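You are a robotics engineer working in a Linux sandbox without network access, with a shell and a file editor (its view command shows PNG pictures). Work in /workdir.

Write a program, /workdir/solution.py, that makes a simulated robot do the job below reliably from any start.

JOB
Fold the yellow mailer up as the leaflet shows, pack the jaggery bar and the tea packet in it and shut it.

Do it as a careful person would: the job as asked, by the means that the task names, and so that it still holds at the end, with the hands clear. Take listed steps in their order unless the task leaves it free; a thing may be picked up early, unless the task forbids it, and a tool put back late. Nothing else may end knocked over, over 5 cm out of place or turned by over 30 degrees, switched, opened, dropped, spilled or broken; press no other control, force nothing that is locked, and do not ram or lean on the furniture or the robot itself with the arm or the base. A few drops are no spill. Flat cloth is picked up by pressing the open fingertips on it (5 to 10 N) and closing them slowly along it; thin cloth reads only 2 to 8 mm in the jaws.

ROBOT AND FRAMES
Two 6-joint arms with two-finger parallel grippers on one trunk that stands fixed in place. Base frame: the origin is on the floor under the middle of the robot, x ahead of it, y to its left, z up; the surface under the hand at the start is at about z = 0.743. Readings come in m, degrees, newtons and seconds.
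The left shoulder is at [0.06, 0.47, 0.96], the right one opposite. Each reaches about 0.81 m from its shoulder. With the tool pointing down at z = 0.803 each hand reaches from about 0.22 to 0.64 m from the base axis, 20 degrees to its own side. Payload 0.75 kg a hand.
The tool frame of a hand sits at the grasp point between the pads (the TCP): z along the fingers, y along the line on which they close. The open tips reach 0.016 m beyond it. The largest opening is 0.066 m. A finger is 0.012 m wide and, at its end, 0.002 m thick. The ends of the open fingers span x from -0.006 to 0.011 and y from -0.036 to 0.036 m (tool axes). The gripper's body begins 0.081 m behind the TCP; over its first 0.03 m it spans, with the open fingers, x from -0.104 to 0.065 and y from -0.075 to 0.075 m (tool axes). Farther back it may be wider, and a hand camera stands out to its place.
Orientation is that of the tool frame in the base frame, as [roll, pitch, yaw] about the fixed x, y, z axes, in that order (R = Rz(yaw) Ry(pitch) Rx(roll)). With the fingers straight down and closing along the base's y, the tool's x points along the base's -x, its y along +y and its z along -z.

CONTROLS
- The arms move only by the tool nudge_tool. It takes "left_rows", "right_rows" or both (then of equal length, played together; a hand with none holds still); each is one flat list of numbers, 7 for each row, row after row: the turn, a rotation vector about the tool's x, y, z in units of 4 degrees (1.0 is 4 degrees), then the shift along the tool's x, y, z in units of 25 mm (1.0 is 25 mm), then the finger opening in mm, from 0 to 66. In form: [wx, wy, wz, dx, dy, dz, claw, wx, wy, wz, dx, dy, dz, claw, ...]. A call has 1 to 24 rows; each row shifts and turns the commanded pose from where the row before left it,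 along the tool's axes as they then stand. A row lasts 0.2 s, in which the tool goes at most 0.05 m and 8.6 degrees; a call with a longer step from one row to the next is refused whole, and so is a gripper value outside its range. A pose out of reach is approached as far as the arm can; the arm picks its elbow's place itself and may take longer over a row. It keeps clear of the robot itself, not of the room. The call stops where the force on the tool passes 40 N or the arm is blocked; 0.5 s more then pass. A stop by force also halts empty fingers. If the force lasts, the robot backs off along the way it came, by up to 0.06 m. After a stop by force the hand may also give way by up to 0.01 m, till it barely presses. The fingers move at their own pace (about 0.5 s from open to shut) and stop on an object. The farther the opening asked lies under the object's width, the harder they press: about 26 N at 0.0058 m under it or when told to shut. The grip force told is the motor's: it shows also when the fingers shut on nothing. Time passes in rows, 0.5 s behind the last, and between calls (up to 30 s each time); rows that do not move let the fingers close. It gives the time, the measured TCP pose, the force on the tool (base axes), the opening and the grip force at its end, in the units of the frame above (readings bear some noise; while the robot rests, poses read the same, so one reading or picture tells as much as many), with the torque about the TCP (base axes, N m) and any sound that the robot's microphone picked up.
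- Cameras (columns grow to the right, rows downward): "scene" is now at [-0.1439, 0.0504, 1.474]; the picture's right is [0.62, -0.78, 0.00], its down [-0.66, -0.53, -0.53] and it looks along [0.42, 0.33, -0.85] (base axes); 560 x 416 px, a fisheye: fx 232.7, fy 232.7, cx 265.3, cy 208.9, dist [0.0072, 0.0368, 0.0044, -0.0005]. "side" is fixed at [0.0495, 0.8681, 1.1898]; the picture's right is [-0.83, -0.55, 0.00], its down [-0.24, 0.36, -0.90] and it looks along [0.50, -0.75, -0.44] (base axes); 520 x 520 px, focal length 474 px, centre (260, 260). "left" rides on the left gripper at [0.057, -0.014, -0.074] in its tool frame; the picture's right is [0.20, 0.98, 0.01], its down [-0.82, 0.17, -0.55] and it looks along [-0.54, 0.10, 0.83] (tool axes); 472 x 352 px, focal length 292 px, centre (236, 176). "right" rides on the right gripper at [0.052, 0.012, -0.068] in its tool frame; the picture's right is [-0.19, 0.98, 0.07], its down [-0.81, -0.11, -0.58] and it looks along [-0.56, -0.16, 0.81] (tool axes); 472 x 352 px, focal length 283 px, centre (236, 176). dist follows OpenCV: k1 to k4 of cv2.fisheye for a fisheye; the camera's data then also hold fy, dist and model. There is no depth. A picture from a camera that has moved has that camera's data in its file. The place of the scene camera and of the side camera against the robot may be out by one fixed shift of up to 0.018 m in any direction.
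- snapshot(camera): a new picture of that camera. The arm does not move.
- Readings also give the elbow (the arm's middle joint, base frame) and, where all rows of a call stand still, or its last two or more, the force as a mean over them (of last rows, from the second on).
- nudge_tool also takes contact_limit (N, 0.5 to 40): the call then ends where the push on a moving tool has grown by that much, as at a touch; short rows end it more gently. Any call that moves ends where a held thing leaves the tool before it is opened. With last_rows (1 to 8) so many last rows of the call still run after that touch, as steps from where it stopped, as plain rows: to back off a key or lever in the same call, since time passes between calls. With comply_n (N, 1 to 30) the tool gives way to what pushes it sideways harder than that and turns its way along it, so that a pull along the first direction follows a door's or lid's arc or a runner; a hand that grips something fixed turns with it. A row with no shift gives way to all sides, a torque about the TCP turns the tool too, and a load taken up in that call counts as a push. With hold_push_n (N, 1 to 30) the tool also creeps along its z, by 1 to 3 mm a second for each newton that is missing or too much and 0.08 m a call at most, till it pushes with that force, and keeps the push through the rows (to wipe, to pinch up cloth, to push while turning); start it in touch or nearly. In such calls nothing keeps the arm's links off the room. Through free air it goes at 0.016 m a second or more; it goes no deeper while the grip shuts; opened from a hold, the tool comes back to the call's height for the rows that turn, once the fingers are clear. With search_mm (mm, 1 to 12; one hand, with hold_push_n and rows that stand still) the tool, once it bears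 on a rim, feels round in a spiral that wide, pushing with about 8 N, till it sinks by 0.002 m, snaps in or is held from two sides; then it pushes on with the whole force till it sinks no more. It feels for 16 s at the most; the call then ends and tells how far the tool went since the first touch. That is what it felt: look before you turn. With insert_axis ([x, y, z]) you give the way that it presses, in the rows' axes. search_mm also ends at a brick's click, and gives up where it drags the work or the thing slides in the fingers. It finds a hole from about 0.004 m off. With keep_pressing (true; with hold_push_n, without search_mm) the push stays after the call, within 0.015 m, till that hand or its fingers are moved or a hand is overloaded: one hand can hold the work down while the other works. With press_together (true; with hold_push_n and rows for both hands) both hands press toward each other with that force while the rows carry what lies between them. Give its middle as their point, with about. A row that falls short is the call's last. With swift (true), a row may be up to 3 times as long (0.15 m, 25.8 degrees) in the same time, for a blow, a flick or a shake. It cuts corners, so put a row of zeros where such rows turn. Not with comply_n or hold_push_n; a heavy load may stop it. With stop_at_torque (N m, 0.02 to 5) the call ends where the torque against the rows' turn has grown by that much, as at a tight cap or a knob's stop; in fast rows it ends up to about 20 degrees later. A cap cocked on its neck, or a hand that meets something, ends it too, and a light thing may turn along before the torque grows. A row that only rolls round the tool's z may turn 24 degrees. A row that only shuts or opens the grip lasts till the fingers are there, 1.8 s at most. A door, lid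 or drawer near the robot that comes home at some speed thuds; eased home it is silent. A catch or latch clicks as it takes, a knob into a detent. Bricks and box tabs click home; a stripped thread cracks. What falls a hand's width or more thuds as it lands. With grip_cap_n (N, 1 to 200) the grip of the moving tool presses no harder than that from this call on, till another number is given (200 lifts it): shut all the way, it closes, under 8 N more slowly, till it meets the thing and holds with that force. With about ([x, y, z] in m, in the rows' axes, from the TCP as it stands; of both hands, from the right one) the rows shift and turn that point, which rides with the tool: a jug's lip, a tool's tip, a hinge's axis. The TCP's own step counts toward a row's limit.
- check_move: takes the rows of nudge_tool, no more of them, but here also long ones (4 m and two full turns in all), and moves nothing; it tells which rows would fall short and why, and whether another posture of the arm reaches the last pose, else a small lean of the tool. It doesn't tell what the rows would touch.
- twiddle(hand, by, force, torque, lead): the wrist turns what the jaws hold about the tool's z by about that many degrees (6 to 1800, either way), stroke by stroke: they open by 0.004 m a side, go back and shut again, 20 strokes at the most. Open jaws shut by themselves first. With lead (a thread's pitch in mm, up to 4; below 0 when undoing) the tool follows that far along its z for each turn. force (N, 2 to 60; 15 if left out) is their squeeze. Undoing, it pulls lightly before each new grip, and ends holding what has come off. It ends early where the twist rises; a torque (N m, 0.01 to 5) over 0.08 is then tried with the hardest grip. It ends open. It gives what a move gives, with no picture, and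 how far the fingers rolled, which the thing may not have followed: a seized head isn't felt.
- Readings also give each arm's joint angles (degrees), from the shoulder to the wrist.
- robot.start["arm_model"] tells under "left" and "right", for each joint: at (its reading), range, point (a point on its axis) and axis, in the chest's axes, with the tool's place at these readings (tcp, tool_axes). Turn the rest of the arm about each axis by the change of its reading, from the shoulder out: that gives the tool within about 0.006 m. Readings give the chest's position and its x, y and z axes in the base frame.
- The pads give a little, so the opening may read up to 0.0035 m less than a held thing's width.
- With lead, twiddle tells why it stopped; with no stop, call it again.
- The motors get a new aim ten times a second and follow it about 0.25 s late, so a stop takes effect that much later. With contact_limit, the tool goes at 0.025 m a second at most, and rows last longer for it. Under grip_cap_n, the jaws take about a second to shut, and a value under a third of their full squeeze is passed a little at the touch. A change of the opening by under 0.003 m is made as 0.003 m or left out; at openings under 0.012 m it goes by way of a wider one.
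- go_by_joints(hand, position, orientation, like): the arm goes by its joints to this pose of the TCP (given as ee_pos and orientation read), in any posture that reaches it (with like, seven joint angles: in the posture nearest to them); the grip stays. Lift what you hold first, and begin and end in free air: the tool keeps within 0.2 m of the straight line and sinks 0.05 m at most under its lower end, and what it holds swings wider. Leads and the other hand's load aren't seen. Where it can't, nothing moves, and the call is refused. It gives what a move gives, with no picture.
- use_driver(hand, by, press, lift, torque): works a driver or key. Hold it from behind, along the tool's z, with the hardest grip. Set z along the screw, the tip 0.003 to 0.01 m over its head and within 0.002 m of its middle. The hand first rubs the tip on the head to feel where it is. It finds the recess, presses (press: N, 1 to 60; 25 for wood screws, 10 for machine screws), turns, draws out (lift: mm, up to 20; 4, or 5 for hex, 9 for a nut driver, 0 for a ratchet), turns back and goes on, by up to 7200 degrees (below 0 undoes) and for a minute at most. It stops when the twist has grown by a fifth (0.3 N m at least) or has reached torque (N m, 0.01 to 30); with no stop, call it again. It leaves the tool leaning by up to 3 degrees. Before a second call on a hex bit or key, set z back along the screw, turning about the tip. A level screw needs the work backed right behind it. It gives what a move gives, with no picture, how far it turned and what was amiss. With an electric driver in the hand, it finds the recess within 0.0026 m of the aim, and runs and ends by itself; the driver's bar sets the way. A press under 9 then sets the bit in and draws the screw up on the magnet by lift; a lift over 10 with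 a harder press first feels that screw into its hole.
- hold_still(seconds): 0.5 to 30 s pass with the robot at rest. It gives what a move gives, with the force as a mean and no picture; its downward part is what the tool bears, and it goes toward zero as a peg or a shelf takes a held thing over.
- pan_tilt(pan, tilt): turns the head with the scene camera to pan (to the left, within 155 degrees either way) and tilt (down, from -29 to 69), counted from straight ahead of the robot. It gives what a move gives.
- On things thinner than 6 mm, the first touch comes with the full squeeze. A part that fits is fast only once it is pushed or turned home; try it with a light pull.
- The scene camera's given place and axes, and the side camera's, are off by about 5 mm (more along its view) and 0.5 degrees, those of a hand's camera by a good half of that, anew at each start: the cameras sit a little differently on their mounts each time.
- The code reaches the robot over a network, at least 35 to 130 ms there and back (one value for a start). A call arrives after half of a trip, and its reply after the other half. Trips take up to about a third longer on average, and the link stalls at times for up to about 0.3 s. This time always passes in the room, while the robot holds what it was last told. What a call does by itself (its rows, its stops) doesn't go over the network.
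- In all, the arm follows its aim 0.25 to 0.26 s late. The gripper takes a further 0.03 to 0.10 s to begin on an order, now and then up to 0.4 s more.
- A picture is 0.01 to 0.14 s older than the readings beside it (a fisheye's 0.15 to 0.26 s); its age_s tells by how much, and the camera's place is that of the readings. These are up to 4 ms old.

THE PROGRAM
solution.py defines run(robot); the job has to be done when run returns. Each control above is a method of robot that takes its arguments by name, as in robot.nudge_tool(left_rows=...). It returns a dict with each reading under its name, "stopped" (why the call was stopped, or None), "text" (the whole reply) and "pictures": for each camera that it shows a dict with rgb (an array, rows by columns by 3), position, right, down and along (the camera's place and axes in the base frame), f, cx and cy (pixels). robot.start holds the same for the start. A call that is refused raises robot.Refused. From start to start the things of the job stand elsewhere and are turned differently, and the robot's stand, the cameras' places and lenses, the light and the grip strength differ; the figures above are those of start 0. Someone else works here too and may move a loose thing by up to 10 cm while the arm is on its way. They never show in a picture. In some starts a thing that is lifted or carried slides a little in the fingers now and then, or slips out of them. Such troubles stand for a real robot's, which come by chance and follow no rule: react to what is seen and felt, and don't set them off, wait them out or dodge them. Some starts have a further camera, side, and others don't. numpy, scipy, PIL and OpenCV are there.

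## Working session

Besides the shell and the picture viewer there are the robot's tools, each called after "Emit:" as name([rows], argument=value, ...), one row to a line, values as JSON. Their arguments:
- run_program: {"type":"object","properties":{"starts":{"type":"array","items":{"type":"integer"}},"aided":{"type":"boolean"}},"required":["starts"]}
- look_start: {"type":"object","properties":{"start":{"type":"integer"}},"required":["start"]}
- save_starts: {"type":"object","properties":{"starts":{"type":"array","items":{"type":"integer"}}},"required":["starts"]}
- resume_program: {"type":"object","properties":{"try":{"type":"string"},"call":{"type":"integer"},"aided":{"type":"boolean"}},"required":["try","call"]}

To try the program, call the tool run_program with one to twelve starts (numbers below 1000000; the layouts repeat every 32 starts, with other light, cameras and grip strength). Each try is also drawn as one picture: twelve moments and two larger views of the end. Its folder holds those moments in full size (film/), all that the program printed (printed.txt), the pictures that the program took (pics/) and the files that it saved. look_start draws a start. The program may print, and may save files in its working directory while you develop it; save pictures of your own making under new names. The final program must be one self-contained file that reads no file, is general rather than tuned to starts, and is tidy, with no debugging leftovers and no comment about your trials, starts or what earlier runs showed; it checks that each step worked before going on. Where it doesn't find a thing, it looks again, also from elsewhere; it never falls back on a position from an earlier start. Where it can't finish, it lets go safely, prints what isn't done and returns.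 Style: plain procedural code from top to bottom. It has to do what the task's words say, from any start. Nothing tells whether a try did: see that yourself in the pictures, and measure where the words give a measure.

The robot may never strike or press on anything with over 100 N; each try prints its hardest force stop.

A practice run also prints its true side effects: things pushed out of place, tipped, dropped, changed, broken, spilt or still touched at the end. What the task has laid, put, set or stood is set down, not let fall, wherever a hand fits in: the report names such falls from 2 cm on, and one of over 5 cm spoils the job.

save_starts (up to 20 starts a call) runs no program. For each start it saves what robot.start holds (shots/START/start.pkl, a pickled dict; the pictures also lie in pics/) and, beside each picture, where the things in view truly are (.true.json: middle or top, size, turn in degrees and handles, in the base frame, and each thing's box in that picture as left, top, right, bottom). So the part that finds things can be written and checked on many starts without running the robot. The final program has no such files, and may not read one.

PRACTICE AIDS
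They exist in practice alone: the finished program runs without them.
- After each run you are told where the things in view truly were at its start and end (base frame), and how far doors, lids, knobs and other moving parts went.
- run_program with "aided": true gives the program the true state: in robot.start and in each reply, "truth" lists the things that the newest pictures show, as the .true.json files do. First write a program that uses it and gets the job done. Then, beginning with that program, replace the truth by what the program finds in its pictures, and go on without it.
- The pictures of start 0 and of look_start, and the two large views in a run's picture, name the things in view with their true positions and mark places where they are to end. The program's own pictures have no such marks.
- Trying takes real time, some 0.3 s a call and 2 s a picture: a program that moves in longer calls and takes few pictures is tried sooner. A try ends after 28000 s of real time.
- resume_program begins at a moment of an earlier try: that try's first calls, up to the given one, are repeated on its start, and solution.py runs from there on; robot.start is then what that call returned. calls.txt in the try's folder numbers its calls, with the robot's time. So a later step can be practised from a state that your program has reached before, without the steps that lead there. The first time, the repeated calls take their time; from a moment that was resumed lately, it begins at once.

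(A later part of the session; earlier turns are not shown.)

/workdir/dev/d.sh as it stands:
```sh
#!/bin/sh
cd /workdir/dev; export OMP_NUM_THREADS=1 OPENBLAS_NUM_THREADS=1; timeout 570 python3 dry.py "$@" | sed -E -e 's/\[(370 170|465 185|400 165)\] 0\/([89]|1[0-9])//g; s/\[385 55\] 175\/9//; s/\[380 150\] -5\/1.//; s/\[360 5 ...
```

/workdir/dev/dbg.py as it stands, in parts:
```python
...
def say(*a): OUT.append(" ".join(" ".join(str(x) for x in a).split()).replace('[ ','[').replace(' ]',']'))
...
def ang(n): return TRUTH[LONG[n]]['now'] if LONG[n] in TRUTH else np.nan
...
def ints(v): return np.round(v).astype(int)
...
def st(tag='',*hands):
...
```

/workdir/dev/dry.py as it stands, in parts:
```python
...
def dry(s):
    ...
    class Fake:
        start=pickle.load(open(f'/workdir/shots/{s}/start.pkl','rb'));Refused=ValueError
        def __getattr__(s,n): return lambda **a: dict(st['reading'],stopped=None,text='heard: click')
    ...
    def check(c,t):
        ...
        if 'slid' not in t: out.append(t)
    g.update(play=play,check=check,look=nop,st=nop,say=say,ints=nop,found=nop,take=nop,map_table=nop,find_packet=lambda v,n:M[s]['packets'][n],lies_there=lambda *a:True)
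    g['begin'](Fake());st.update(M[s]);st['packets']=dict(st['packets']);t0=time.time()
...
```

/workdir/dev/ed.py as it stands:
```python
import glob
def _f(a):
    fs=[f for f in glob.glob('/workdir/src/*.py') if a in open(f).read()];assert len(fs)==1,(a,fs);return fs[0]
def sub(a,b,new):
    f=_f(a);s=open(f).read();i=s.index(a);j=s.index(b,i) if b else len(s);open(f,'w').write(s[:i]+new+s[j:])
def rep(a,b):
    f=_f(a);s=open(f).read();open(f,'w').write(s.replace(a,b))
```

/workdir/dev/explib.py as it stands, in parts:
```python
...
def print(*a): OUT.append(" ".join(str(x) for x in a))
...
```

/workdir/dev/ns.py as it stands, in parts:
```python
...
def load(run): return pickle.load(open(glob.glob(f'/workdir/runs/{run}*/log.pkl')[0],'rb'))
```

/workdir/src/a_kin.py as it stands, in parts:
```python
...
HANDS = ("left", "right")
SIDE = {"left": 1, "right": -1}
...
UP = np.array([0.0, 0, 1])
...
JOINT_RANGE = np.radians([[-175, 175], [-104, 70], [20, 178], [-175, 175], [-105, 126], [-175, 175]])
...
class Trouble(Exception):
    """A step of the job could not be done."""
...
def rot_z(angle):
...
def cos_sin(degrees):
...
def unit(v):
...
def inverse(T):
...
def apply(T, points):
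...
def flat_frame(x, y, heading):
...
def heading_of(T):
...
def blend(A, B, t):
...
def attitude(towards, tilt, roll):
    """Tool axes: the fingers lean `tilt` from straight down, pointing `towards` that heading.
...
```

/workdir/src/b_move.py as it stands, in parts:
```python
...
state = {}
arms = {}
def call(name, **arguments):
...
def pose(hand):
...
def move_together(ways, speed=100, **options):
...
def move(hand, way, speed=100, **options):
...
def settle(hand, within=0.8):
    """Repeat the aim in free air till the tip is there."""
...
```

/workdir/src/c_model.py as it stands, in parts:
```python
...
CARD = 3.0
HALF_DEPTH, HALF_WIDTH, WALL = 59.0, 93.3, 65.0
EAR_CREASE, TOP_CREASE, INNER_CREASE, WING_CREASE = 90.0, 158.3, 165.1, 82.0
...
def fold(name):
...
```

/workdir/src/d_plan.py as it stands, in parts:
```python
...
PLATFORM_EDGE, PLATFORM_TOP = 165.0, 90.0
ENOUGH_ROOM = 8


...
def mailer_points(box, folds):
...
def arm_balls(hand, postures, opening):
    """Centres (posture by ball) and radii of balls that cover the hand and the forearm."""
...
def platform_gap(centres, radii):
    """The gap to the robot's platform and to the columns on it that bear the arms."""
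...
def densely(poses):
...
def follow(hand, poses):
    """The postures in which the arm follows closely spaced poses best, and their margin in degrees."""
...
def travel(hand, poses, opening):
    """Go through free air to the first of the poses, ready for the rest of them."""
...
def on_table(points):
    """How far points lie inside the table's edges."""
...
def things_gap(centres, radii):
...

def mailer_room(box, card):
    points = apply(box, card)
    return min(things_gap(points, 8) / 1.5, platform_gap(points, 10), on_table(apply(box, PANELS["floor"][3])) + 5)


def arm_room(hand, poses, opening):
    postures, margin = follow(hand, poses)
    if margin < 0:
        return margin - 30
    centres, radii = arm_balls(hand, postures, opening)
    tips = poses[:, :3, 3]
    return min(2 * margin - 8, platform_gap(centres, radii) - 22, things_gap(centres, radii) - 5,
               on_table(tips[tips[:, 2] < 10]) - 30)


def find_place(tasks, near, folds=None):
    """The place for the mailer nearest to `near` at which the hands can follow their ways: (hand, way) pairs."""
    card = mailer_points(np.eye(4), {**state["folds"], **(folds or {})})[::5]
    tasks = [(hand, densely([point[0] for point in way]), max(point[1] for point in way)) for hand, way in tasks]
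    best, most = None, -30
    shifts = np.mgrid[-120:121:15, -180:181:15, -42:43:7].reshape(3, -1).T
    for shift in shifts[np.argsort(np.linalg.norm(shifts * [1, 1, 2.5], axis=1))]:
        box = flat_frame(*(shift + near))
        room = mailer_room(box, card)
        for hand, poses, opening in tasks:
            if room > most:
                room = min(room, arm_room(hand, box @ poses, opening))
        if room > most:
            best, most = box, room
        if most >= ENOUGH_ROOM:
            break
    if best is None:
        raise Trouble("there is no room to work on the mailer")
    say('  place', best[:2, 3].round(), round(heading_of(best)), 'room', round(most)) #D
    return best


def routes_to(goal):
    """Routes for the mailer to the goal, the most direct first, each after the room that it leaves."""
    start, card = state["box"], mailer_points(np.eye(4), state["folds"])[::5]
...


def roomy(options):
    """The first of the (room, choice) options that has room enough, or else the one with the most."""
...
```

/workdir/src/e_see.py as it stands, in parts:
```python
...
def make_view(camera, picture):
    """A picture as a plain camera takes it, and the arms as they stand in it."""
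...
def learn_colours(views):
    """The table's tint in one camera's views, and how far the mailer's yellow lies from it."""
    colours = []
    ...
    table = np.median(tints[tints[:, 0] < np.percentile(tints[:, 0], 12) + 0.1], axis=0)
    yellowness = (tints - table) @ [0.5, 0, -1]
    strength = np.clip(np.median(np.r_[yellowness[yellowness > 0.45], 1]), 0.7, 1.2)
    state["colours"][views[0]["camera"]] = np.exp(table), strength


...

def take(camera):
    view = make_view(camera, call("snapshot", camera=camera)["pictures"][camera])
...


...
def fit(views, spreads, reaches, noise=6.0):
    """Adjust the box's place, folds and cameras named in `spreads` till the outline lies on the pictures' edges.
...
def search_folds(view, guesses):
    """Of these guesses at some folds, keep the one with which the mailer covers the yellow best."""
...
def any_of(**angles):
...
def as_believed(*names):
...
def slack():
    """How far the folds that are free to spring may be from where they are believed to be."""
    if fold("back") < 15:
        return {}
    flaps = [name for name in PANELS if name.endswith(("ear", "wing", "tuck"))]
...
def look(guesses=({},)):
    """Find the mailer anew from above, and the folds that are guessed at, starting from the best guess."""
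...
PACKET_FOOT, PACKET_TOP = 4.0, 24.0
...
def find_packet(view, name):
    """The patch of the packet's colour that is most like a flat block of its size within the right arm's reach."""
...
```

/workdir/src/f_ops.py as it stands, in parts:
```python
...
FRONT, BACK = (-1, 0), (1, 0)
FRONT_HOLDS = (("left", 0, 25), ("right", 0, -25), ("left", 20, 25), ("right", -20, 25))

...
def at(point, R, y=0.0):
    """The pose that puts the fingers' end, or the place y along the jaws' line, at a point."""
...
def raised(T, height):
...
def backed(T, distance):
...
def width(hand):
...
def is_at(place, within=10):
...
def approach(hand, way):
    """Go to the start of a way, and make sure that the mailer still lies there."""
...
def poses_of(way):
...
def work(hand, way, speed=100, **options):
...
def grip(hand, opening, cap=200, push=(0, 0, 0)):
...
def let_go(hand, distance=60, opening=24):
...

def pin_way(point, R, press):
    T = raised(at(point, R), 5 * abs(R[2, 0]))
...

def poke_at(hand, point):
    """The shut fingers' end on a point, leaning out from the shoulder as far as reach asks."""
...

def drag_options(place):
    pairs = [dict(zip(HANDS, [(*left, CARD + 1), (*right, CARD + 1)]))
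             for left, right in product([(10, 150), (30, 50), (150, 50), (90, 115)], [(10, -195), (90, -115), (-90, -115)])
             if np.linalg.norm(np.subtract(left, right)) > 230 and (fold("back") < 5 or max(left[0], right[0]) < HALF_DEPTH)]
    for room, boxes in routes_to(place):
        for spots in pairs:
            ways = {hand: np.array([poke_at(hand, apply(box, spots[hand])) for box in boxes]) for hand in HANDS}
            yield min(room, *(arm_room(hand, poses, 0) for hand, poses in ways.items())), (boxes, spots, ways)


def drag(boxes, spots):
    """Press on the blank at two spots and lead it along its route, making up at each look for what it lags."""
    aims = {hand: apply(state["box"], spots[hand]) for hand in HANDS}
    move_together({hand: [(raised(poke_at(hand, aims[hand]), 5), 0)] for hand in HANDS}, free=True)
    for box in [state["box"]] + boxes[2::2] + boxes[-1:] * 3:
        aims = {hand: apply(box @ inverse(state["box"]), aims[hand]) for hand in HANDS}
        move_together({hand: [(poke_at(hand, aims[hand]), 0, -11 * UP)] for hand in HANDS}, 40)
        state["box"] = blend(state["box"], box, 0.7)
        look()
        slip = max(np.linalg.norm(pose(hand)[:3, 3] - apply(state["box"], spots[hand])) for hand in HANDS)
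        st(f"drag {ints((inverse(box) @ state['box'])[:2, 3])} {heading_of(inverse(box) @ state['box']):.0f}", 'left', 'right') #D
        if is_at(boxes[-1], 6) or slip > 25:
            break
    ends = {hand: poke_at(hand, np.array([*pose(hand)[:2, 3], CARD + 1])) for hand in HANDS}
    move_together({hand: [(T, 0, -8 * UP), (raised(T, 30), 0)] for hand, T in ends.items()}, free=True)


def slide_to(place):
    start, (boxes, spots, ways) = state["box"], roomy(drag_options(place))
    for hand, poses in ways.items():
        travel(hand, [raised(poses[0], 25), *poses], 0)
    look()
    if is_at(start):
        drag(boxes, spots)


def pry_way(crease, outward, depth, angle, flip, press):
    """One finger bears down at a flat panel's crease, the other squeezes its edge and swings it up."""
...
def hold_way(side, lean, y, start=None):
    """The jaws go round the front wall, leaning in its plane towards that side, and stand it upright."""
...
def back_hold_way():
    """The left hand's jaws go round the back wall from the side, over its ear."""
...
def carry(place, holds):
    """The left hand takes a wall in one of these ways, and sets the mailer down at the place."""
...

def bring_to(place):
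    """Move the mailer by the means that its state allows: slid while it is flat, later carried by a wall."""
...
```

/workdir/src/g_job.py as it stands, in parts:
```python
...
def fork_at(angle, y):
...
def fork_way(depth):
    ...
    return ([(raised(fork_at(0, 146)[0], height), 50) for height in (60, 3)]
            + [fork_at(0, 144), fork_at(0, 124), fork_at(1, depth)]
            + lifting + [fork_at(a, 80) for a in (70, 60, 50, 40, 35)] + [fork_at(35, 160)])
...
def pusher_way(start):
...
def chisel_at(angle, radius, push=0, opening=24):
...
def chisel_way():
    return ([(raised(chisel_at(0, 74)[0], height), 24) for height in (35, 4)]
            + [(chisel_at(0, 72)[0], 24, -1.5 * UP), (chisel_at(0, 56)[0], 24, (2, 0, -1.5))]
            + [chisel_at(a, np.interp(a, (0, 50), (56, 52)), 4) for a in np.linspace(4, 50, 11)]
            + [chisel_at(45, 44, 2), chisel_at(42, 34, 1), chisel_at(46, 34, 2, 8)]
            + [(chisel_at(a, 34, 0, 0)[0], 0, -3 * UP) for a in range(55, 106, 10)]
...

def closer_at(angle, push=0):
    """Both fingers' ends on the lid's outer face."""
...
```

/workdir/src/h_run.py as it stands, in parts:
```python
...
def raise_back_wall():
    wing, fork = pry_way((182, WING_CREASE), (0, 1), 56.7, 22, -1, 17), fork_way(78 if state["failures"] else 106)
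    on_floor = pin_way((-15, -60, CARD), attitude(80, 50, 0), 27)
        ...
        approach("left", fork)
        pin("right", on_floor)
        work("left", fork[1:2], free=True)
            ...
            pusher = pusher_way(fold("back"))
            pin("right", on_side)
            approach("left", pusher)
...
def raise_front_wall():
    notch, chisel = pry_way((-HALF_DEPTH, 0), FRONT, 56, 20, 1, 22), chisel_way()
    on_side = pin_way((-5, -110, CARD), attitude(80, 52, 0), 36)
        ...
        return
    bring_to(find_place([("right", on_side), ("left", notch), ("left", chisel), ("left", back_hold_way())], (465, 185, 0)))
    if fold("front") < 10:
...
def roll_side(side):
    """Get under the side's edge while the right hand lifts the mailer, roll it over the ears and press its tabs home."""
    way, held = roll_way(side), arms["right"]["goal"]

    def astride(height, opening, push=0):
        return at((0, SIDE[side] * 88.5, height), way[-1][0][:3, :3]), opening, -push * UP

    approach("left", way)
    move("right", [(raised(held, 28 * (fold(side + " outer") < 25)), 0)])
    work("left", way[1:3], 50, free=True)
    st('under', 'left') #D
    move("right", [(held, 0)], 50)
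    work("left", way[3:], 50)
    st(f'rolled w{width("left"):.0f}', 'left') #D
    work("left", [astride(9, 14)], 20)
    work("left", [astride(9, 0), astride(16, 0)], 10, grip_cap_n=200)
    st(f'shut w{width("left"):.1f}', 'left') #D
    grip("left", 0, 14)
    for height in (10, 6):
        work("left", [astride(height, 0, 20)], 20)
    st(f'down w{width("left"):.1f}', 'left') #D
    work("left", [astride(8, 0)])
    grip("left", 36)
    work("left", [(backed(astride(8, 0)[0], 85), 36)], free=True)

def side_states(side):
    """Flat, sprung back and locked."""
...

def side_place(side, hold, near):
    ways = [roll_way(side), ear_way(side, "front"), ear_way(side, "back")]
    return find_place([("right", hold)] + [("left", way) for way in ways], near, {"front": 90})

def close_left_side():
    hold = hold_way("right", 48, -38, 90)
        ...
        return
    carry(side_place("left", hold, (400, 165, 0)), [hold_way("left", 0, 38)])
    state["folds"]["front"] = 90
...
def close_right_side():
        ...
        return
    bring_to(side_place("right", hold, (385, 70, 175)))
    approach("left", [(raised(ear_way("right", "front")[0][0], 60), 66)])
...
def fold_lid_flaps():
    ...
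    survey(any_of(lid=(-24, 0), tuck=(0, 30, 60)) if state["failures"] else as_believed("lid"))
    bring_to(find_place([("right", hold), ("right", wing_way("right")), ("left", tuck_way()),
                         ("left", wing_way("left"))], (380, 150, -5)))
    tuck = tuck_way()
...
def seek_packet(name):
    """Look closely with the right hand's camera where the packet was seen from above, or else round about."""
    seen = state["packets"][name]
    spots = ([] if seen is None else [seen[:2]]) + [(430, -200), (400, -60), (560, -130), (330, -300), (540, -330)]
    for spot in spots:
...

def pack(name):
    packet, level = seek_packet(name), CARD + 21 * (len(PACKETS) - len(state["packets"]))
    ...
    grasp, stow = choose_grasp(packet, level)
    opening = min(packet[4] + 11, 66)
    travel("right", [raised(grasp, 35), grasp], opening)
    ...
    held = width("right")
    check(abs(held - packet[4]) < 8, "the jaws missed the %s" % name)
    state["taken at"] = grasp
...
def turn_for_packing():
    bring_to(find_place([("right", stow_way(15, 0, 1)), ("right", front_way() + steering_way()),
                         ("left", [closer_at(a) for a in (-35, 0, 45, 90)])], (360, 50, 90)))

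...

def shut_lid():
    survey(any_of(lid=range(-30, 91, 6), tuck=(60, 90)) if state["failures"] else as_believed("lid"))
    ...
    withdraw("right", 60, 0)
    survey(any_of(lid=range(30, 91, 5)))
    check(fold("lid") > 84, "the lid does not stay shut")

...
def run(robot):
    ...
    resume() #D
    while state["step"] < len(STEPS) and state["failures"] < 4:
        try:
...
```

```bash
cd /workdir/dev; cat ns.py; python3 - <<'E'
from ed import *
# table support and steep penalty near things
sub('def mailer_room(box, card):','def routes_to','''def mailer_room(box, card):
    points = apply(box, card)
    gap = things_gap(points, 8)
    return min(gap / 1.5, 8 * (gap - 5), platform_gap(points, 10), on_table(apply(box, FOOTING)))


def arm_room(hand, poses, opening):
    postures, margin = follow(hand, poses)
    if margin < 0:
        return margin - 30
    centres, radii = arm_balls(hand, postures, opening)
    return min(2 * margin - 8, platform_gap(centres, radii) - 22, things_gap(centres, radii) - 5)


def find_place(tasks, near, folds=None):
    """The place for the mailer nearest to `near` at which the hands can follow their ways: (hand, way) pairs.
    Wherever a finger presses down, the table has to be under it."""
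    card = mailer_points(np.eye(4), {**state["folds"], **(folds or {})})[::5]
    pressed = np.vstack([FOOTING] + [apply(T, [(0, opening / 2, 0), (0, -opening / 2, 0)])
                                     for _, way in tasks for T, opening, *push in way if push and push[0][2] < -1])
    tasks = [(hand, densely([point[0] for point in way]), max(point[1] for point in way)) for hand, way in tasks]
    best, most = None, -30
    shifts = np.mgrid[-120:121:15, -180:181:15, -42:43:7].reshape(3, -1).T
    for shift in shifts[np.argsort(np.linalg.norm(shifts * [1, 1, 2.5], axis=1))]:
        box = flat_frame(*(shift + near))
        room = min(mailer_room(box, card), on_table(apply(box, pressed)) - 8)
        for hand, poses, opening in tasks:
            if room > most:
                room = min(room, arm_room(hand, box @ poses, opening))
        if room > most:
            best, most = box, room
        if most >= ENOUGH_ROOM:
            break
    check(best is not None, "there is no room to work on the mailer")
    say('  place', best[:2, 3].round(), round(heading_of(best)), 'room', round(most)) #D
    return best


''')
rep('ENOUGH_ROOM = 8\n','FOOTING = np.array([(x, y, 0.0) for x in (-30, 60) for y in (-40, 40)])\nENOUGH_ROOM = 8\n')
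sub('def drag_options(place):','def slide_to','''def drag_options(place):
    pairs = [dict(zip(HANDS, [(*left, CARD + 1), (*right, CARD + 1)])) for left, right in product(*DRAG_SPOTS)
             if np.hypot(*np.subtract(left, right)) > 230 and (fold("back") < 5 or max(left[0], right[0]) < HALF_DEPTH)]
    for room, boxes in routes_to(place):
        for spots in pairs:
            ways = {hand: np.array([poke_at(hand, apply(box, spots[hand])) for box in boxes]) for hand in HANDS}
            rooms = [min(arm_room(hand, poses, 0), on_table(poses[:, :3, 3]) - 20) for hand, poses in ways.items()]
            yield min(room, *rooms), (boxes, spots, ways)


def drag(boxes, spots):
    """Press on the blank at two spots and lead it along its route, with a look after each stretch."""
    def tip(hand):
        return np.array([*pose(hand)[:2, 3], CARD + 1])

    def stretch(hand, box):
        step = apply(box @ inverse(state["box"]), tip(hand)) - tip(hand)
        return [(poke_at(hand, tip(hand) + step * t), 0, 6.5 * unit(step) - 10 * UP) for t in (0.15, 1)]

    starts = {hand: poke_at(hand, apply(state["box"], spots[hand])) for hand in HANDS}
    move_together({hand: [(raised(T, 5), 0)] for hand, T in starts.items()}, free=True)
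    move_together({hand: [(T, 0, -3 * UP), (T, 0, -7 * UP)] for hand, T in starts.items()}, 10)
    for box in boxes[2::2] + boxes[-1:] * 3:
        move_together({hand: stretch(hand, box) for hand in HANDS}, 40)
        state["box"] = blend(state["box"], box, 0.8)
        look()
        slip = max(np.linalg.norm(tip(hand) - apply(state["box"], spots[hand])) for hand in HANDS)
        st(f"drag {ints((inverse(box) @ state['box'])[:2, 3])} {heading_of(inverse(box) @ state['box']):.0f}", 'left', 'right') #D
        if is_at(boxes[-1], 6) or slip > 25:
            break
    ends = {hand: poke_at(hand, tip(hand)) for hand in HANDS}
    move_together({hand: [(T, 0, -8 * UP), (raised(T, 30), 0)] for hand, T in ends.items()}, free=True)


''')
rep('FRONT_HOLDS = ','DRAG_SPOTS = ((10, 150), (30, 50), (150, 50), (90, 115)), ((10, -195), (90, -115), (-90, -115))\nFRONT_HOLDS = ')
# entries clear of the table
sub('''    return ([(raised(chisel_at(0, 74)[0], height), 24)''','''            + [chisel_at(45, 44, 2)''','''    return ([(raised(chisel_at(0, 74, 0, 30)[0], height), 30) for height in (35, 3)]
            + [chisel_at(2.5, 66, 0, 30), chisel_at(4, 56, 0, 30)]
            + [chisel_at(a, 56 - a / 12, 4, 30 - a / 8) for a in np.linspace(8, 50, 11)]
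''')
rep('FRONT, 56, 20, 1, 22)','FRONT, 56, 27, 1, 22)')
rep('56.7, 22, -1, 17)','56.7, 25, -1, 17)')
rep('[fork_at(0, 144), fork_at(0, 124), fork_at(1, depth)]','[fork_at(0.5, 144), fork_at(1, 124), fork_at(1.5, depth)]')
# hue window
sub('''    yellowness = (tints - table) @''','''def take(camera)''','''    warm, _, cold = (tints - table).T
    yellow = warm / 2 - cold > 0.45
    check(yellow.any(), "nothing yellow is seen")
    strength, hue = np.median([warm / 2 - cold, np.arctan2(warm, -cold)], axis=1, keepdims=False) if False else (
        np.median((warm / 2 - cold)[yellow]), np.median(np.arctan2(warm, -cold)[yellow]))
    state["colours"][views[0]["camera"]] = np.exp(table), np.clip(strength, 0.7, 1.2), hue


def add_colours(view):
    table, strength, hue = state["colours"][view["camera"]]
    red, green, blue = np.moveaxis(view["rgb"] / table, -1, 0)
    warm, cold = np.log(red / green), np.log(blue / green)
    like_hue = np.clip((np.degrees(hue - np.arctan2(warm, -cold)) + 15) / 5, 0, 1) * np.clip(warm / hue * 5, 0, 1)
    view.update(warm=warm, cold=cold, glow=(red + green) / 2 - blue,
                yellow=np.clip((warm / 2 - cold) / strength * 4 - 1.2, 0, 1) * like_hue)
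    return view


''')
sub('    strength, hue = np.median([warm','    state["colours"][views','''    strength, hue = (np.median(measure[yellow]) for measure in (warm / 2 - cold, np.arctan2(warm, -cold)))
''')
rep('np.exp(table), np.clip(strength, 0.7, 1.2), hue','np.exp(table), np.clip(strength, 0.7, 1.2), max(hue, 0.1)')
rep('''"""The table's tint in one camera's views, and how far the mailer's yellow lies from it."""''','''"""The table's tint in one camera's views, and how far and which way the mailer's yellow lies from it."""''')
rep('min(packet[4] + 11, 66)','min(packet[4] + 14, 66)')
rep('abs(held - packet[4]) < 8','abs(held - packet[4]) < 10')
sub('''    survey(any_of(lid=range(30, 91, 5)))
    check(fold("lid") > 84''','''STEPS = ''','''    look(any_of(lid=range(30, 91, 10)))
    check(lid_angle() > 85, "the lid does not stay shut")


''')
rep('def shut_lid():','''def lid_angle():
    """Seen from behind the mailer, the lid's front edge stands out against the table."""
    travel("left", [state["box"] @ viewing_pose("left", WALL * UP, attitude(180, 20, 0), 260)], 66)
    call("hold_still", seconds=0.5)
    views = [take("left"), survey()]
    search_folds(views[0], any_of(lid=range(30, 93, 2)))
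    fit(views, {"box": [5, 5, 2], "lid": 5}, [10, 6, 4, 3], 3)
    say('  lid', fold("lid"), ang('lid')) #D
    return fold("lid")


def shut_lid():''')
E
grep -n "colours" *.py | head
```

```text
import glob,pickle,sys
exec(''.join(open(f).read() for f in sorted(glob.glob('/workdir/src/*.py'))))
from PIL import Image, ImageDraw
np.set_printoptions(precision=1,suppress=True,linewidth=220)
def load(run): return pickle.load(open(glob.glob(f'/workdir/runs/{run}*/log.pkl')[0],'rb'))
t1.py:4:    sv=make_view('scene',L[0]['pictures']['scene']);learn_colours([sv]);add_colours(sv);search_box(sv,range(-60,91,5));print(fit([sv],{'box':[30,30,10]},[14,8,5]))
t1.py:10:    for h in HANDS: learn_colours(V[h]);[add_colours(v) for v in V[h]]
t1.py:15:    L,sv,V,tr=setup(run);M=tframe(tr);print(err(M),{k:len(v) for k,v in V.items()},tr['yellow mailer']['centre'],state['colours'])
t2.py:5:pickle.dump((state['errors'],state['colours']),open('cal_s1.pkl','wb'))
t3.py:4:    v=make_view('scene',d['pictures']['scene']);learn_colours([v]);return add_colours(v),d
t4.py:9:    map_table(v);print(s,round(r[0,0],2),e.round().astype(int),round(state['colours']['scene'][1],2),*o,len(state['obstacles']))
t5.py:14:    print(r[:,0],r[:,1],state['colours'])
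vis.py:26:        (c,p),=e['pictures'].items();return add_colours(make_view(c,p))
```

```bash
cd /workdir/dev; python3 - <<'E'
from ed import *
sub('''    way, held = roll_way(side), arms["right"]["goal"]''','''def side_states''','''    way, held = roll_way(side), arms["right"]["goal"]
    approach("left", way)
    move("right", [(raised(held, 28 * (fold(side + " outer") < 25)), 0)])
    work("left", way[1:3], 50, free=True)
    st('under', 'left') #D
    move("right", [(held, 0)], 50)
    work("left", way[3:], 50)
    st(f'rolled w{width("left"):.0f}', 'left') #D
    work("left", [astride(side, 9, 14)], 20)
    work("left", [astride(side, 9, 0), astride(side, 16, 0)], 10, grip_cap_n=200)
    st(f'shut w{width("left"):.1f}', 'left') #D
    grip("left", 0, 14)
    for height in (10, 6):
        work("left", [astride(side, height, 0, 20)], 20)
    st(f'down w{width("left"):.1f}', 'left') #D
    work("left", [astride(side, 8, 0)])
    grip("left", 36)
    work("left", [(backed(astride(side, 8, 0)[0], 85), 36)], free=True)


''')
rep('def closer_at(angle, push=0):','''def astride(side, height, opening, push=0):
    return at((0, SIDE[side] * 88.5, height), attitude(0, 24, 0)), opening, -push * UP


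def closer_at(angle, push=0):''')
rep('ways = [roll_way(side), ear_way(side, "front")','ways = [roll_way(side) + [astride(side, 6, 0, 20)], ear_way(side, "front")')
sub('''    seen = state["packets"][name]
    spots =''','''def pack(name)''','''    spots = [(430, -200), (400, -60), (560, -130), (330, -300), (540, -330)]
    if state["packets"][name] is not None:
        spots = [state["packets"][name][:2]] * 2 + spots
    for count, spot in enumerate(spots, state["failures"]):
        for _ in range(2):
            middle = np.array([*spot, PACKET_TOP])
            R = poke_at("right", middle)[:3, :3] @ rot_z(np.radians((0, 70, -70)[count % 3]))
            travel("right", [viewing_pose("right", middle, R, 250)], 66)
            call("hold_still", seconds=0.5)
            packet = find_packet(take("right"), name)
            if packet is None:
                break
            if np.linalg.norm(packet[:2] - spot) < 30:
                return packet
            spot = packet[:2]
    raise Trouble("the %s is not seen" % name)


''')
rep('state["failures"] < 4','state["failures"] < 6')
s=open('ns.py').read().replace("def load(run): return pickle.load(open(glob.glob(f'/workdir/runs/{run}*/log.pkl')[0],'rb'))","def load(run): return pickle.load(open(min(glob.glob(f'/workdir/runs/{run}*/log.pkl'),key=len),'rb'))");open('ns.py','w').write(s)
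s=open('vis.py').read().replace("(c,p),=e['pictures'].items();return add_colours(make_view(c,p))","""(c,p),=e['pictures'].items();v=make_view(c,p);old=state['colours'][c]
        if len(old)<3: learn_colours([v]);state['colours'][c]=(*old,state['colours'][c][2])
        return add_colours(v)""");open('vis.py','w').write(s)
E
cat > harvest.py <<'E'
# harvest.py runs : real maps into maps.pkl
from ns import *
import os
M=pickle.load(open('maps.pkl','rb'))
for r in sorted(sum((glob.glob(f'/workdir/runs/{a}*') for a in sys.argv[1:]),[])):
    L=load(os.path.basename(r));e=next((e for e in L if e and e['state']['step']==1),None)
    if e: M[int(r.split('start')[1])%32]={k:e['state'][k] for k in('box','things','edges','packets','tray') if k in e['state']}
pickle.dump(M,open('maps.pkl','wb'))
E
python3 harvest.py 055 056 060 061; cat evl.py; python3 evl.py 061_start9 061_start28 061_start31 061_start3 2>&1 | tail -20; ./d.sh 0 8 9 10 28 24 31 2 2>/dev/null | cut -c1-250
```

```text
# evl.py runs...: replay look() on every logged scene picture
import vis,ns,multiprocessing as mp
from vis import *
def one(r):
    L=load(r);o=[]
    for n,e in enumerate(L):
        if not e or e['tag']!='snapshot' or 'scene' not in e['pictures'] or e['state']['step']<1: continue
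        v=at_call(L,n);tr={t['name']:t for t in e['truth']};res=[]
        if 'yellow mailer' not in tr: continue
        ns.take=lambda c:v;ns.looked=lambda s,l,_:res.extend((s,l))
        try: look()
        except Trouble: pass
        D=inverse(state['box'])@state['gauge']@tframe(tr);o.append((int(r.split('t')[-1]),n,e['state']['step'],*res,*D[:2,3],heading_of(D)))
    return o
if __name__=='__main__':
    A=np.array(sum(mp.Pool(2).map(one,[p.split('/')[-1] for a in sys.argv[1:] for p in glob.glob(f'/workdir/runs/{a}*')]),[]));E=np.abs(A[:,5:]*[1,1,2]).max(axis=1)
    for k in np.unique(A[:,2]):
        m=A[:,2]==k;print(int(k),m.sum(),'share',np.percentile(A[m,3],[0,10,50]).round(2).tolist(),'len',A[m,4].min(),'bias',np.median(A[m,5:],axis=0),'err',np.percentile(E[m],[50,90,100]))
    print(A[np.argsort(-E)[:8]])
1 105 share [0.79, 0.84, 0.92] len 555.0 bias [ 0.2 -0.1  0.1] err [0.8 1.5 3.4]
2 30 share [0.7, 0.79, 0.87] len 475.0 bias [ 0.2 -0.6  0.1] err [0.8 1.3 1.9]
3 35 share [0.7, 0.73, 0.86] len 825.0 bias [ 1.2 -0.5  0.1] err [1.7 3.3 5.3]
4 40 share [0.69, 0.79, 0.86] len 845.0 bias [-1.1 -0.4 -0. ] err [1.4 1.9 2.1]
5 45 share [0.77, 0.8, 0.85] len 985.0 bias [ 0.  -1.4  0.5] err [2.  2.5 2.9]
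6 38 share [0.77, 0.81, 0.83] len 1080.0 bias [-0.  -1.  -0.1] err [1.3 2.  2.6]
7 33 share [0.72, 0.77, 0.83] len 970.0 bias [ 0.4 -0.9 -0.1] err [1.3 2.7 3.5]
[[  28.   210.     3.     0.8 1000.     5.3   -0.5   -1.7]
 [  31.   191.     3.     0.7  845.     3.6   -0.1   -0.6]
 [  31.   191.     3.     0.7  845.     3.6   -0.1   -0.6]
 [  31.   414.     7.     0.9  970.     1.8   -3.5    0.7]
 [  31.   414.     7.     0.9  970.     1.8   -3.5    0.7]
 [  28.   208.     3.     0.7 1295.     3.4   -1.1   -0.8]
 [   3.    88.     1.     0.9  830.     1.6    3.4    0.2]
 [  31.   189.     3.     0.7 1305.     3.    -0.2   -0.3]]
0: |1 [340 185] 0/7 |2 [465 260] -14/0 |3 [355 195] -7/8 |4 [385 130] 175/4 |5 |6 [345 65] 111/2 grasp 17 6 grasp 0 7 |7 [345 65] 111/2 !! TypeError("'NoneType' object is not subscriptable")shut_lid:1829 lid_angle:1807 search_folds:859 t671 cpu47
 raise_front_wall:1550 ljump -28; raise_front_wall:1551 ljump -28
8: |1 [310 200] 0/4 |2 [480 260] -14/-5 tight 1 |3 [355 225] -7/6 |4 [385 130] 175/4 |5 |6 [315 65] 97/8 grasp 0 7 grasp 0 7 |7 [315 65] 97/8 !! TypeError("'NoneType' object is not subscriptable")shut_lid:1829 lid_angle:1807 search_folds:859 t657 cpu
 raise_front_wall:1550 ljump -28; raise_front_wall:1551 ljump -28
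9: |1 [310 200] 0/4 |2 [465 260] -14/0 |3 [355 210] -7/7 |4 [385 115] 175/5 |5 |6 [330 65] 90/9 grasp 10 6 grasp 0 7 |7 [330 65] 90/9 !! TypeError("'NoneType' object is not subscriptable")shut_lid:1829 lid_angle:1807 search_folds:859 t653 cpu37
 raise_front_wall:1550 ljump -28; raise_front_wall:1551 ljump -28
10: |1 [430 185] 14/-6 tight 8 !! Trouble("a pose is out of the right arm's reach")raise_back_wall:1494 pin:1093 approach:1050 t73 cpu4
28: |1 [355 170] 0/11 tight 3 |2 [465 230] -7/6 |3 [385 165] -7/9 |4 [385 55] 175/8 |5 |6 grasp 1 7 grasp 1 7 |7 !! TypeError("'NoneType' object is not subscriptable")shut_lid:1829 lid_angle:1807 search_folds:859 t679 cpu10
24: |1 tight -11 |2 |3 [415 165] 0/9 |4 [385 55] 175/8 |5 |6 grasp 0 7 grasp 0 7 |7 !! TypeError("'NoneType' object is not subscriptable")shut_lid:1829 lid_angle:1807 search_folds:859 t665 cpu4
31: |1 [370 200] 7/8 tight 4 |2 |3 [415 165] 0/9 |4 [385 55] 175/8 |5 |6 grasp 0 7 grasp 0 7 |7 !! TypeError("'NoneType' object is not subscriptable")shut_lid:1829 lid_angle:1807 search_folds:859 t669 cpu5
2: |1 |2 |3 [415 165] 0/9 |4 [385 55] 175/8 |5 |6 grasp 0 7 grasp 0 7 |7 !! TypeError("'NoneType' object is not subscriptable")shut_lid:1829 lid_angle:1807 search_folds:859 t662 cpu3
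```

```bash
cd /workdir/dev; sed -i 's/lies_there=lambda \*a:True)/lies_there=lambda *a:True,search_folds=nop,fit=nop,ang=nop)/' dry.py; cat > why.py <<'E'
from ns import *
import types,ns
ns.say=print
M=pickle.load(open('maps.pkl','rb'))
def setup(s,**folds):
    begin(types.SimpleNamespace(start=pickle.load(open(f'/workdir/shots/{s}/start.pkl','rb'))));state.update(M[s]);state['folds'].update({k.replace('_',' '):v for k,v in folds.items()})
def parts(hand,b,w):
    poses=b@densely([x[0] for x in w]);q,m=follow(hand,poses);c,r=arm_balls(hand,q,max(x[1] for x in w))
    t=np.vstack([FOOTING[:0]]+[apply(b@T,[(0,o/2,0),(0,-o/2,0)]) for T,o,*p in w if p and p[0][2]<-1])
    a=np.degrees(np.minimum(q-JOINT_RANGE[:,0],JOINT_RANGE[:,1]-q));i,j=np.unravel_index(a.argmin(),a.shape)
    v={f'q{j+1}@{i}' if abs(a.min()-m)<.1 else 'sing':2*m-8,'pl':platform_gap(c,r)-22,'th':things_gap(c,r)-5,'tb':on_table(t)-8}
    return hand[0]+'('+' '.join(f'{k}:{x:.0f}' for k,x in v.items() if x<20)+')'
def why(tasks,*places):
    for p in places:
        b=flat_frame(*p);P=apply(b,mailer_points(np.eye(4),state['folds']))
        print(p,f'card th{min(things_gap(P,8),99):.0f} pl{platform_gap(P,10):.0f} tb{on_table(apply(b,FOOTING))-8:.0f}',*[parts(h,b,w) for h,w in tasks])
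E
python3 - <<'E'
from why import *
setup(10)
wing, fork = pry_way((182, WING_CREASE), (0, 1), 56.7, 25, -1, 17), fork_way(106)
on_floor = pin_way((-15, -60, CARD), attitude(80, 50, 0), 27)
on_side = pin_way((0, -180, CARD), attitude(80, 45, 0), 27)
T=[("right", on_floor), ("right", on_side), ("left", wing), ("left", fork),("left", pusher_way(30))]
why(T,(430,185,14),(400,170,14),(400,185,21),(430,140,21),(460,140,14),(460,110,28),(400,220,0),(490,140,0))
for s in(0,8):
  setup(s,back=90)
  notch, chisel = pry_way((-HALF_DEPTH, 0), FRONT, 56, 27, 1, 22), chisel_way()
  on_side = pin_way((-5, -110, CARD), attitude(80, 52, 0), 36)
  why([("right", on_side), ("left", notch), ("left", chisel), ("left", back_hold_way())],(465,260,-14),(450,260,-7),(450,245,-14),(435,245,-21),(465,275,0))
E
```

```text
(430, 185, 14) card th10 pl111 tb3 r(q2@2:-6) r(q2@2:15) l(q2@25:0) l() l(q2@2:18 tb:3)
(400, 170, 14) card th-3 pl81 tb-11 r(q2@2:9 th:13) r(th:8) l(q2@25:14) l() l(tb:-11)
(400, 185, 21) card th1 pl71 tb-20 r(q2@2:-6) r(q2@2:10) l(tb:2) l() l(q6@13:20 tb:-26)
(430, 140, 21) card th-7 pl101 tb32 r(q2@2:0) r(q2@2:11) l(q2@25:-3) l() l()
(460, 140, 14) card th4 pl141 tb55 r(q2@2:0) r(q2@2:16) l(q3@25:-65) l(q2@4:17) l(q2@2:10)
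(460, 110, 28) card th6 pl124 tb75 r(q2@2:-18) r(q2@2:-24) l(q3@25:-53) l() l()
(400, 220, 0) card th-6 pl102 tb-40 r(q2@2:4 tb:4) r(th:-8) l(q6@2:-1) l(q2@2:12) l(q2@0:0 tb:-29)
(490, 140, 0) card th11 pl192 tb80 r(q2@2:7) r() l(q3@25:-95) l(q3@4:-60) l(q3@2:-61)
(465, 260, -14) card th10 pl146 tb92 r(q2@2:0) l() l(sing:14 pl:4) l(q2@0:5)
(450, 260, -7) card th10 pl142 tb92 r(q2@2:-1) l() l(pl:-6) l()
(450, 245, -14) card th3 pl131 tb92 r(sing:3) l() l(sing:17 pl:-11) l(q2@0:13)
(435, 245, -21) card th10 pl106 tb92 r(sing:-4) l() l(sing:8 pl:-27) l(q2@0:4)
(465, 275, 0) card th27 pl167 tb92 r(q2@2:-29 th:20) l() l(pl:17) l()
(465, 260, -14) card th-6 pl146 tb92 r(q2@2:0) l() l(sing:14 pl:4) l(q2@0:5)
(450, 260, -7) card th-3 pl142 tb92 r(q2@2:-1) l() l(pl:-6) l()
(450, 245, -14) card th-7 pl131 tb92 r(sing:3) l() l(sing:17 pl:-11) l(q2@0:13)
(435, 245, -21) card th17 pl106 tb92 r(sing:-4) l() l(sing:8 pl:-27) l(q2@0:4)
(465, 275, 0) card th11 pl167 tb92 r(q2@2:-29 th:12) l() l(pl:17) l()
```

```bash
cd /workdir/dev; python3 - <<'E'
from ed import *
sub('def find_place(tasks, near, folds=None):','def routes_to','''def room_for(tasks, folds=None):
    """A function that tells how much room a place of the mailer leaves for tasks: a hand and its choice of ways.
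    Wherever a finger presses down, the table has to be under it."""
    card = mailer_points(np.eye(4), {**state["folds"], **(folds or {})})[::5]
    pressed = np.vstack([FOOTING] + [apply(T, [(0, opening / 2, 0), (0, -opening / 2, 0)])
                                     for task in tasks for T, opening, *push in task[1] if push and push[0][2] < -1])
    tasks = [(hand, [densely([point[0] for point in way]) for way in ways], max(point[1] for point in ways[0]))
             for hand, *ways in tasks]

    def room(box, to_beat=-np.inf):
        least = min(mailer_room(box, card), on_table(apply(box, pressed)) - 8, ENOUGH_ROOM)
        for hand, ways, opening in tasks:
            if least > to_beat:
                least = min(least, max(arm_room(hand, box @ poses, opening) for poses in ways))
        return least

    return room


def find_place(room, near):
    """The place nearest to `near` that has room enough, or else the one with the most."""
    shifts = np.mgrid[-120:121:15, -180:181:15, -42:43:7].reshape(3, -1).T
    shifts = shifts[np.argsort(np.linalg.norm(shifts * [1, 1, 2.5], axis=1))]
    best, most = near, -30
    for steps in (shifts, shifts[:250] / 3):
        for place in best + steps:
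            found = room(flat_frame(*place), most) if most < ENOUGH_ROOM else most
            if found > most:
                best, most = place, found
    check(most > -30, "there is no room to work on the mailer")
    say('  place', best[:2].round(), round(best[2]), 'room', round(most)) #D
    return flat_frame(*best)


''')
sub('def pin_way(point, R, press):','def poke_at','''def pin_ways(spots, tilt, press):
    poses = [raised(at((*spot, CARD), attitude(towards, tilt, 0)), 5 * cos_sin(tilt)[1])
             for towards, spot in product((80, 62, 45), spots)]
    return [[(raised(T, 30), 66), (raised(T, 6), 66), (T, 66), (T, 66, -press * UP)] for T in poses]


def pin(ways):
    """The right hand holds the mailer down with the ends of its open fingers."""
    way = roomy((arm_room("right", densely(poses_of(way)), 66) + 4, way) for way in ways)
    approach("right", way)
    work("right", way[1:2], free=True)
    settle("right", 2)
    work("right", way[2:], 20)


''')
sub('def bring_to(place):',None,'''def make_room(room, near):
    """Move the mailer to a place with room: slid while it is flat, later carried by a wall."""
    place = find_place(room, near)
    for _ in range(5):
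        if is_at(place, 4) or is_at(place, 25) and room(state["box"]) > room(place) - 5:
            return
        if fold("front") > 35:
            carry(place, [hold_way(*spot) for spot in FRONT_HOLDS])
            let_go("left", 90)
        elif fold("back") > 55:
            carry(place, [back_hold_way()])
            let_go("left", 90, 66)
        else:
            slide_to(place)
        look()
    check(is_at(place, 25), "the mailer does not go where it is led")
''')
sub('''    on_floor = pin_way((-15''','''    if fold("back") < 15:
        if''','''    on_floor, on_side = pin_ways([(-15, -60)], 50, 27), pin_ways([(0, -180)], 45, 27)
    survey(any_of(back=range(0, 100, 5)) if state["failures"] else as_believed())
    make_room(room_for([("right", *on_floor), ("right", *on_side), ("left", wing), ("left", fork),
                        ("left", pusher_way(30))]), (370, 170, 0))
''')
rep('pin("right", on_floor)','pin(on_floor)');rep('pin("right", on_side)','pin(on_side)')
rep('pin_way((-5, -110, CARD), attitude(80, 52, 0), 36)','pin_ways([(-5, -110), (-5, -128)], 52, 36)')
rep('''bring_to(find_place([("right", on_side), ("left", notch), ("left", chisel), ("left", back_hold_way())], (465, 185, 0)))''','''make_room(room_for([("right", *on_side), ("left", notch), ("left", chisel), ("left", back_hold_way())]),
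              (465, 185, 0))''')
sub('def side_place(side, hold, near):','def close_left_side','''def side_room(side, hold):
    ways = [roll_way(side) + [astride(side, 6, 0, 20)], ear_way(side, "front"), ear_way(side, "back")]
    return room_for([("right", hold)] + [("left", way) for way in ways], {"front": 90})


''')
rep('carry(side_place("left", hold, (400, 165, 0)),','carry(find_place(side_room("left", hold), (415, 165, 0)),')
rep('bring_to(side_place("right", hold, (385, 70, 175)))','make_room(side_room("right", hold), (385, 55, 175))')
rep('''bring_to(find_place([("right", hold), ("right", wing_way("right")), ("left", tuck_way()),
                         ("left", wing_way("left"))], (380, 150, -5)))''','''make_room(room_for([("right", hold), ("right", wing_way("right")), ("left", tuck_way()),
                        ("left", wing_way("left"))]), (380, 150, -5))''')
rep('''bring_to(find_place([("right", stow_way(15, 0, 1)), ("right", front_way() + steering_way()),
                         ("left", [closer_at(a) for a in (-35, 0, 45, 90)])], (360, 50, 90)))''','''make_room(room_for([("right", stow_way(15, 0, 1)), ("right", front_way() + steering_way()),
                        ("left", [closer_at(a) for a in (-35, 0, 45, 90)])]), (360, 50, 90))''')
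rep('found = room(flat_frame(*place), most) if most < ENOUGH_ROOM else most\n            if found > most:\n                best, most = place, found','there = room(flat_frame(*place), most) if most < ENOUGH_ROOM else most\n            if there > most:\n                best, most = place, there')
E
cat > d.sh <<'E'
#!/bin/sh
cd /workdir/dev; export OMP_NUM_THREADS=1 OPENBLAS_NUM_THREADS=1; timeout 570 python3 dry.py "$@" | sed -E -e 's/\[(370 170|465 185|415 165)\] 0\/8//g; s/\[385 55\] 175\/8//; s/\[380 150\] -5\/8//; s/\[360 50\] 90\/8//g; s/ +/ /g'
E
./d.sh 0 8 9 10 28 24 31 2 2>/dev/null | cut -c1-250
```

```text
0: |1 [335 180] 0/8 |2 [465 255] -9/5 |3 [360 195] -7/8 |4 [380 125] 175/5 |5 |6 [350 55] 113/6 grasp 17 6 grasp 0 7 |7 [350 55] 113/6 lid 90 None t670 cpu51
8: |1 [325 240] 12/7 |2 [475 260] -12/5 tight 3 no clear path left [0, 10, 0] |3 [355 220] -7/6 |4 [380 120] 175/5 |5 |6 [315 65] 97/8 grasp 0 7 grasp 0 7 |7 [315 65] 97/8 lid 90 None t671 cpu46
 raise_front_wall:1563 ljump -25; raise_front_wall:1564 ljump -25
9: |1 [335 235] 12/8 |2 [470 260] -12/5 tight 4 |3 [365 220] -5/8 |4 [390 110] 177/7 |5 |6 [330 65] 90/8 grasp 10 6 grasp 0 7 |7 [330 65] 90/8 lid 90 None t654 cpu44
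 raise_front_wall:1563 ljump -25; raise_front_wall:1564 ljump -25
10: |1 [445 125] 35/8 tight 3 tight 3 |2 [480 170] 0/8 |3 [475 165] 0/8 |4 [400 110] 175/4 |5 [395 135] -5/8 |6 [350 75] 76/-4 grasp 10 5 grasp 10 6 |7 [350 75] 76/-4 lid 90 None t683 cpu20
28: |1 [355 170] 0/8 tight 3 |2 [450 230] 7/8 |3 [400 180] -7/8 |4 |5 |6 grasp 1 7 grasp 1 7 |7 lid 90 None t682 cpu5
 raise_front_wall:1562 arms 10; raise_front_wall:1563 arms 2; raise_front_wall:1564 arms 2
24: |1 tight -11 |2 |3 |4 |5 |6 grasp 0 7 grasp 0 7 |7 lid 90 None t665 cpu4
31: |1 |2 |3 |4 |5 |6 grasp 0 7 grasp 0 7 |7 lid 90 None t668 cpu3
2: |1 |2 |3 |4 |5 |6 grasp 0 7 grasp 0 7 |7 lid 90 None t650 cpu3
```

```bash
cd /workdir/dev; python3 - <<'E'
from ed import *
rep('def pin_ways(spots, tilt, press):','def pin_ways(spots, headings, tilt, press):')
rep('product((80, 62, 45), spots)','product(headings, spots)')
rep('on_floor, on_side = pin_ways([(-15, -60)], 50, 27), pin_ways([(0, -180)], 45, 27)','on_floor, on_side = pin_ways([(-15, -60)], (80, 62, 45), 50, 27), pin_ways([(0, -180)], (80, 62, 45), 45, 27)')
rep('(-5, -128)], 52, 36)','(-5, -128)], (80, 70), 52, 36)')
E
python3 - <<'E'
from why import *
F=dict(front=90,back=90,lid=-24,tuck=60,**{s+'_'+k:v for s in HANDS for k,v in dict(outer=90,top=80,inner=100,wing=100,front_ear=90,back_ear=90).items()})
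setup(10,**F)
T=[("right", stow_way(15, 0, 1)), ("right", front_way() + steering_way()),("left", [closer_at(a) for a in (-35, 0, 45, 90)])]
why(T,(350,75,76),(360,50,90),(420,50,90),(450,50,100),(440,80,110),(420,100,50),(480,20,100))
E
./d.sh 28 0 10 2>/dev/null | cut -c1-250
```

```text
(350, 75, 76) card th0 pl70 tb-1 r(q2@5:-4) r(sing:17 th:10) l()
(360, 50, 90) card th-7 pl92 tb15 r(q2@5:9) r(th:10) l()
(420, 50, 90) card th-7 pl152 tb62 r(q3@5:-53) r() l()
(450, 50, 100) card th-7 pl173 tb82 r(q3@5:-64) r() l()
(440, 80, 110) card th-3 pl157 tb55 r(q3@5:-76) r(q2@19:6) l()
(420, 100, 50) card th48 pl135 tb58 r(q3@5:-76) r(sing:5 th:9) l(q2@0:6)
(480, 20, 100) card th-5 pl203 tb92 r(q3@5:-62) r() l()
28: |1 [355 170] 0/8 tight 3 |2 [460 235] -2/8 |3 [400 180] -7/8 |4 |5 |6 grasp 1 7 grasp 1 7 |7 lid 90 None t681 cpu13
0: |1 [335 180] 0/8 |2 [465 255] -9/5 |3 [360 195] -7/8 |4 [380 125] 175/5 |5 |6 [350 55] 113/6 grasp 17 6 grasp 0 7 |7 [350 55] 113/6 lid 90 None t670 cpu50
10: |1 [445 125] 35/8 tight 3 tight 3 |2 [480 170] 0/8 |3 [475 165] 0/8 |4 [400 110] 175/4 |5 [395 135] -5/8 |6 [350 75] 76/-4 grasp 10 5 grasp 10 6 |7 [350 75] 76/-4 lid 90 None t683 cpu21
```

```bash
cd /workdir/dev; python3 - <<'E'
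from ed import *
rep('''    make_room(room_for([("right", stow_way(15, 0, 1)), ("right"''','''    stows = [stow_way(15, lean, flip) for lean, flip in product((0, -20), (1, -1))]
    make_room(room_for([("right", *stows), ("right"''')
E
./d.sh 8 0 10 9 2>/dev/null | cut -c1-250; cd ..; python3 dev/build.py 'MAXFAIL=3'; cp -r src bak/src_062
```

```text
8: |1 [325 240] 12/7 |2 [465 260] -9/5 |3 [355 220] -7/6 |4 [380 120] 175/5 |5 |6 [315 65] 97/8 grasp 0 7 grasp 0 7 |7 [315 65] 97/8 lid 90 None t667 cpu44
0: |1 [335 180] 0/8 |2 [465 255] -9/5 |3 [360 195] -7/8 |4 [380 125] 175/5 |5 |6 [360 80] 104/8 grasp 17 6 grasp 10 6 |7 [360 80] 104/8 lid 90 None t663 cpu37
10: |1 [445 125] 35/8 tight 3 tight 3 |2 [480 170] 0/8 |3 [475 165] 0/8 |4 [400 110] 175/4 |5 [395 135] -5/8 |6 [375 80] 92/5 grasp 16 6 grasp 10 6 |7 [375 80] 92/5 lid 90 None t681 cpu21
 pack:1750 plat 12; pack:1751 plat 12
9: |1 [335 235] 12/8 |2 [465 260] -12/5 tight 5 |3 [365 220] -5/8 |4 [390 110] 177/7 |5 |6 [360 80] 90/8 grasp 10 6 grasp 10 6 |7 [360 80] 90/8 lid 90 None t652 cpu43
 raise_front_wall:1563 ljump -25; raise_front_wall:1564 ljump -25
```

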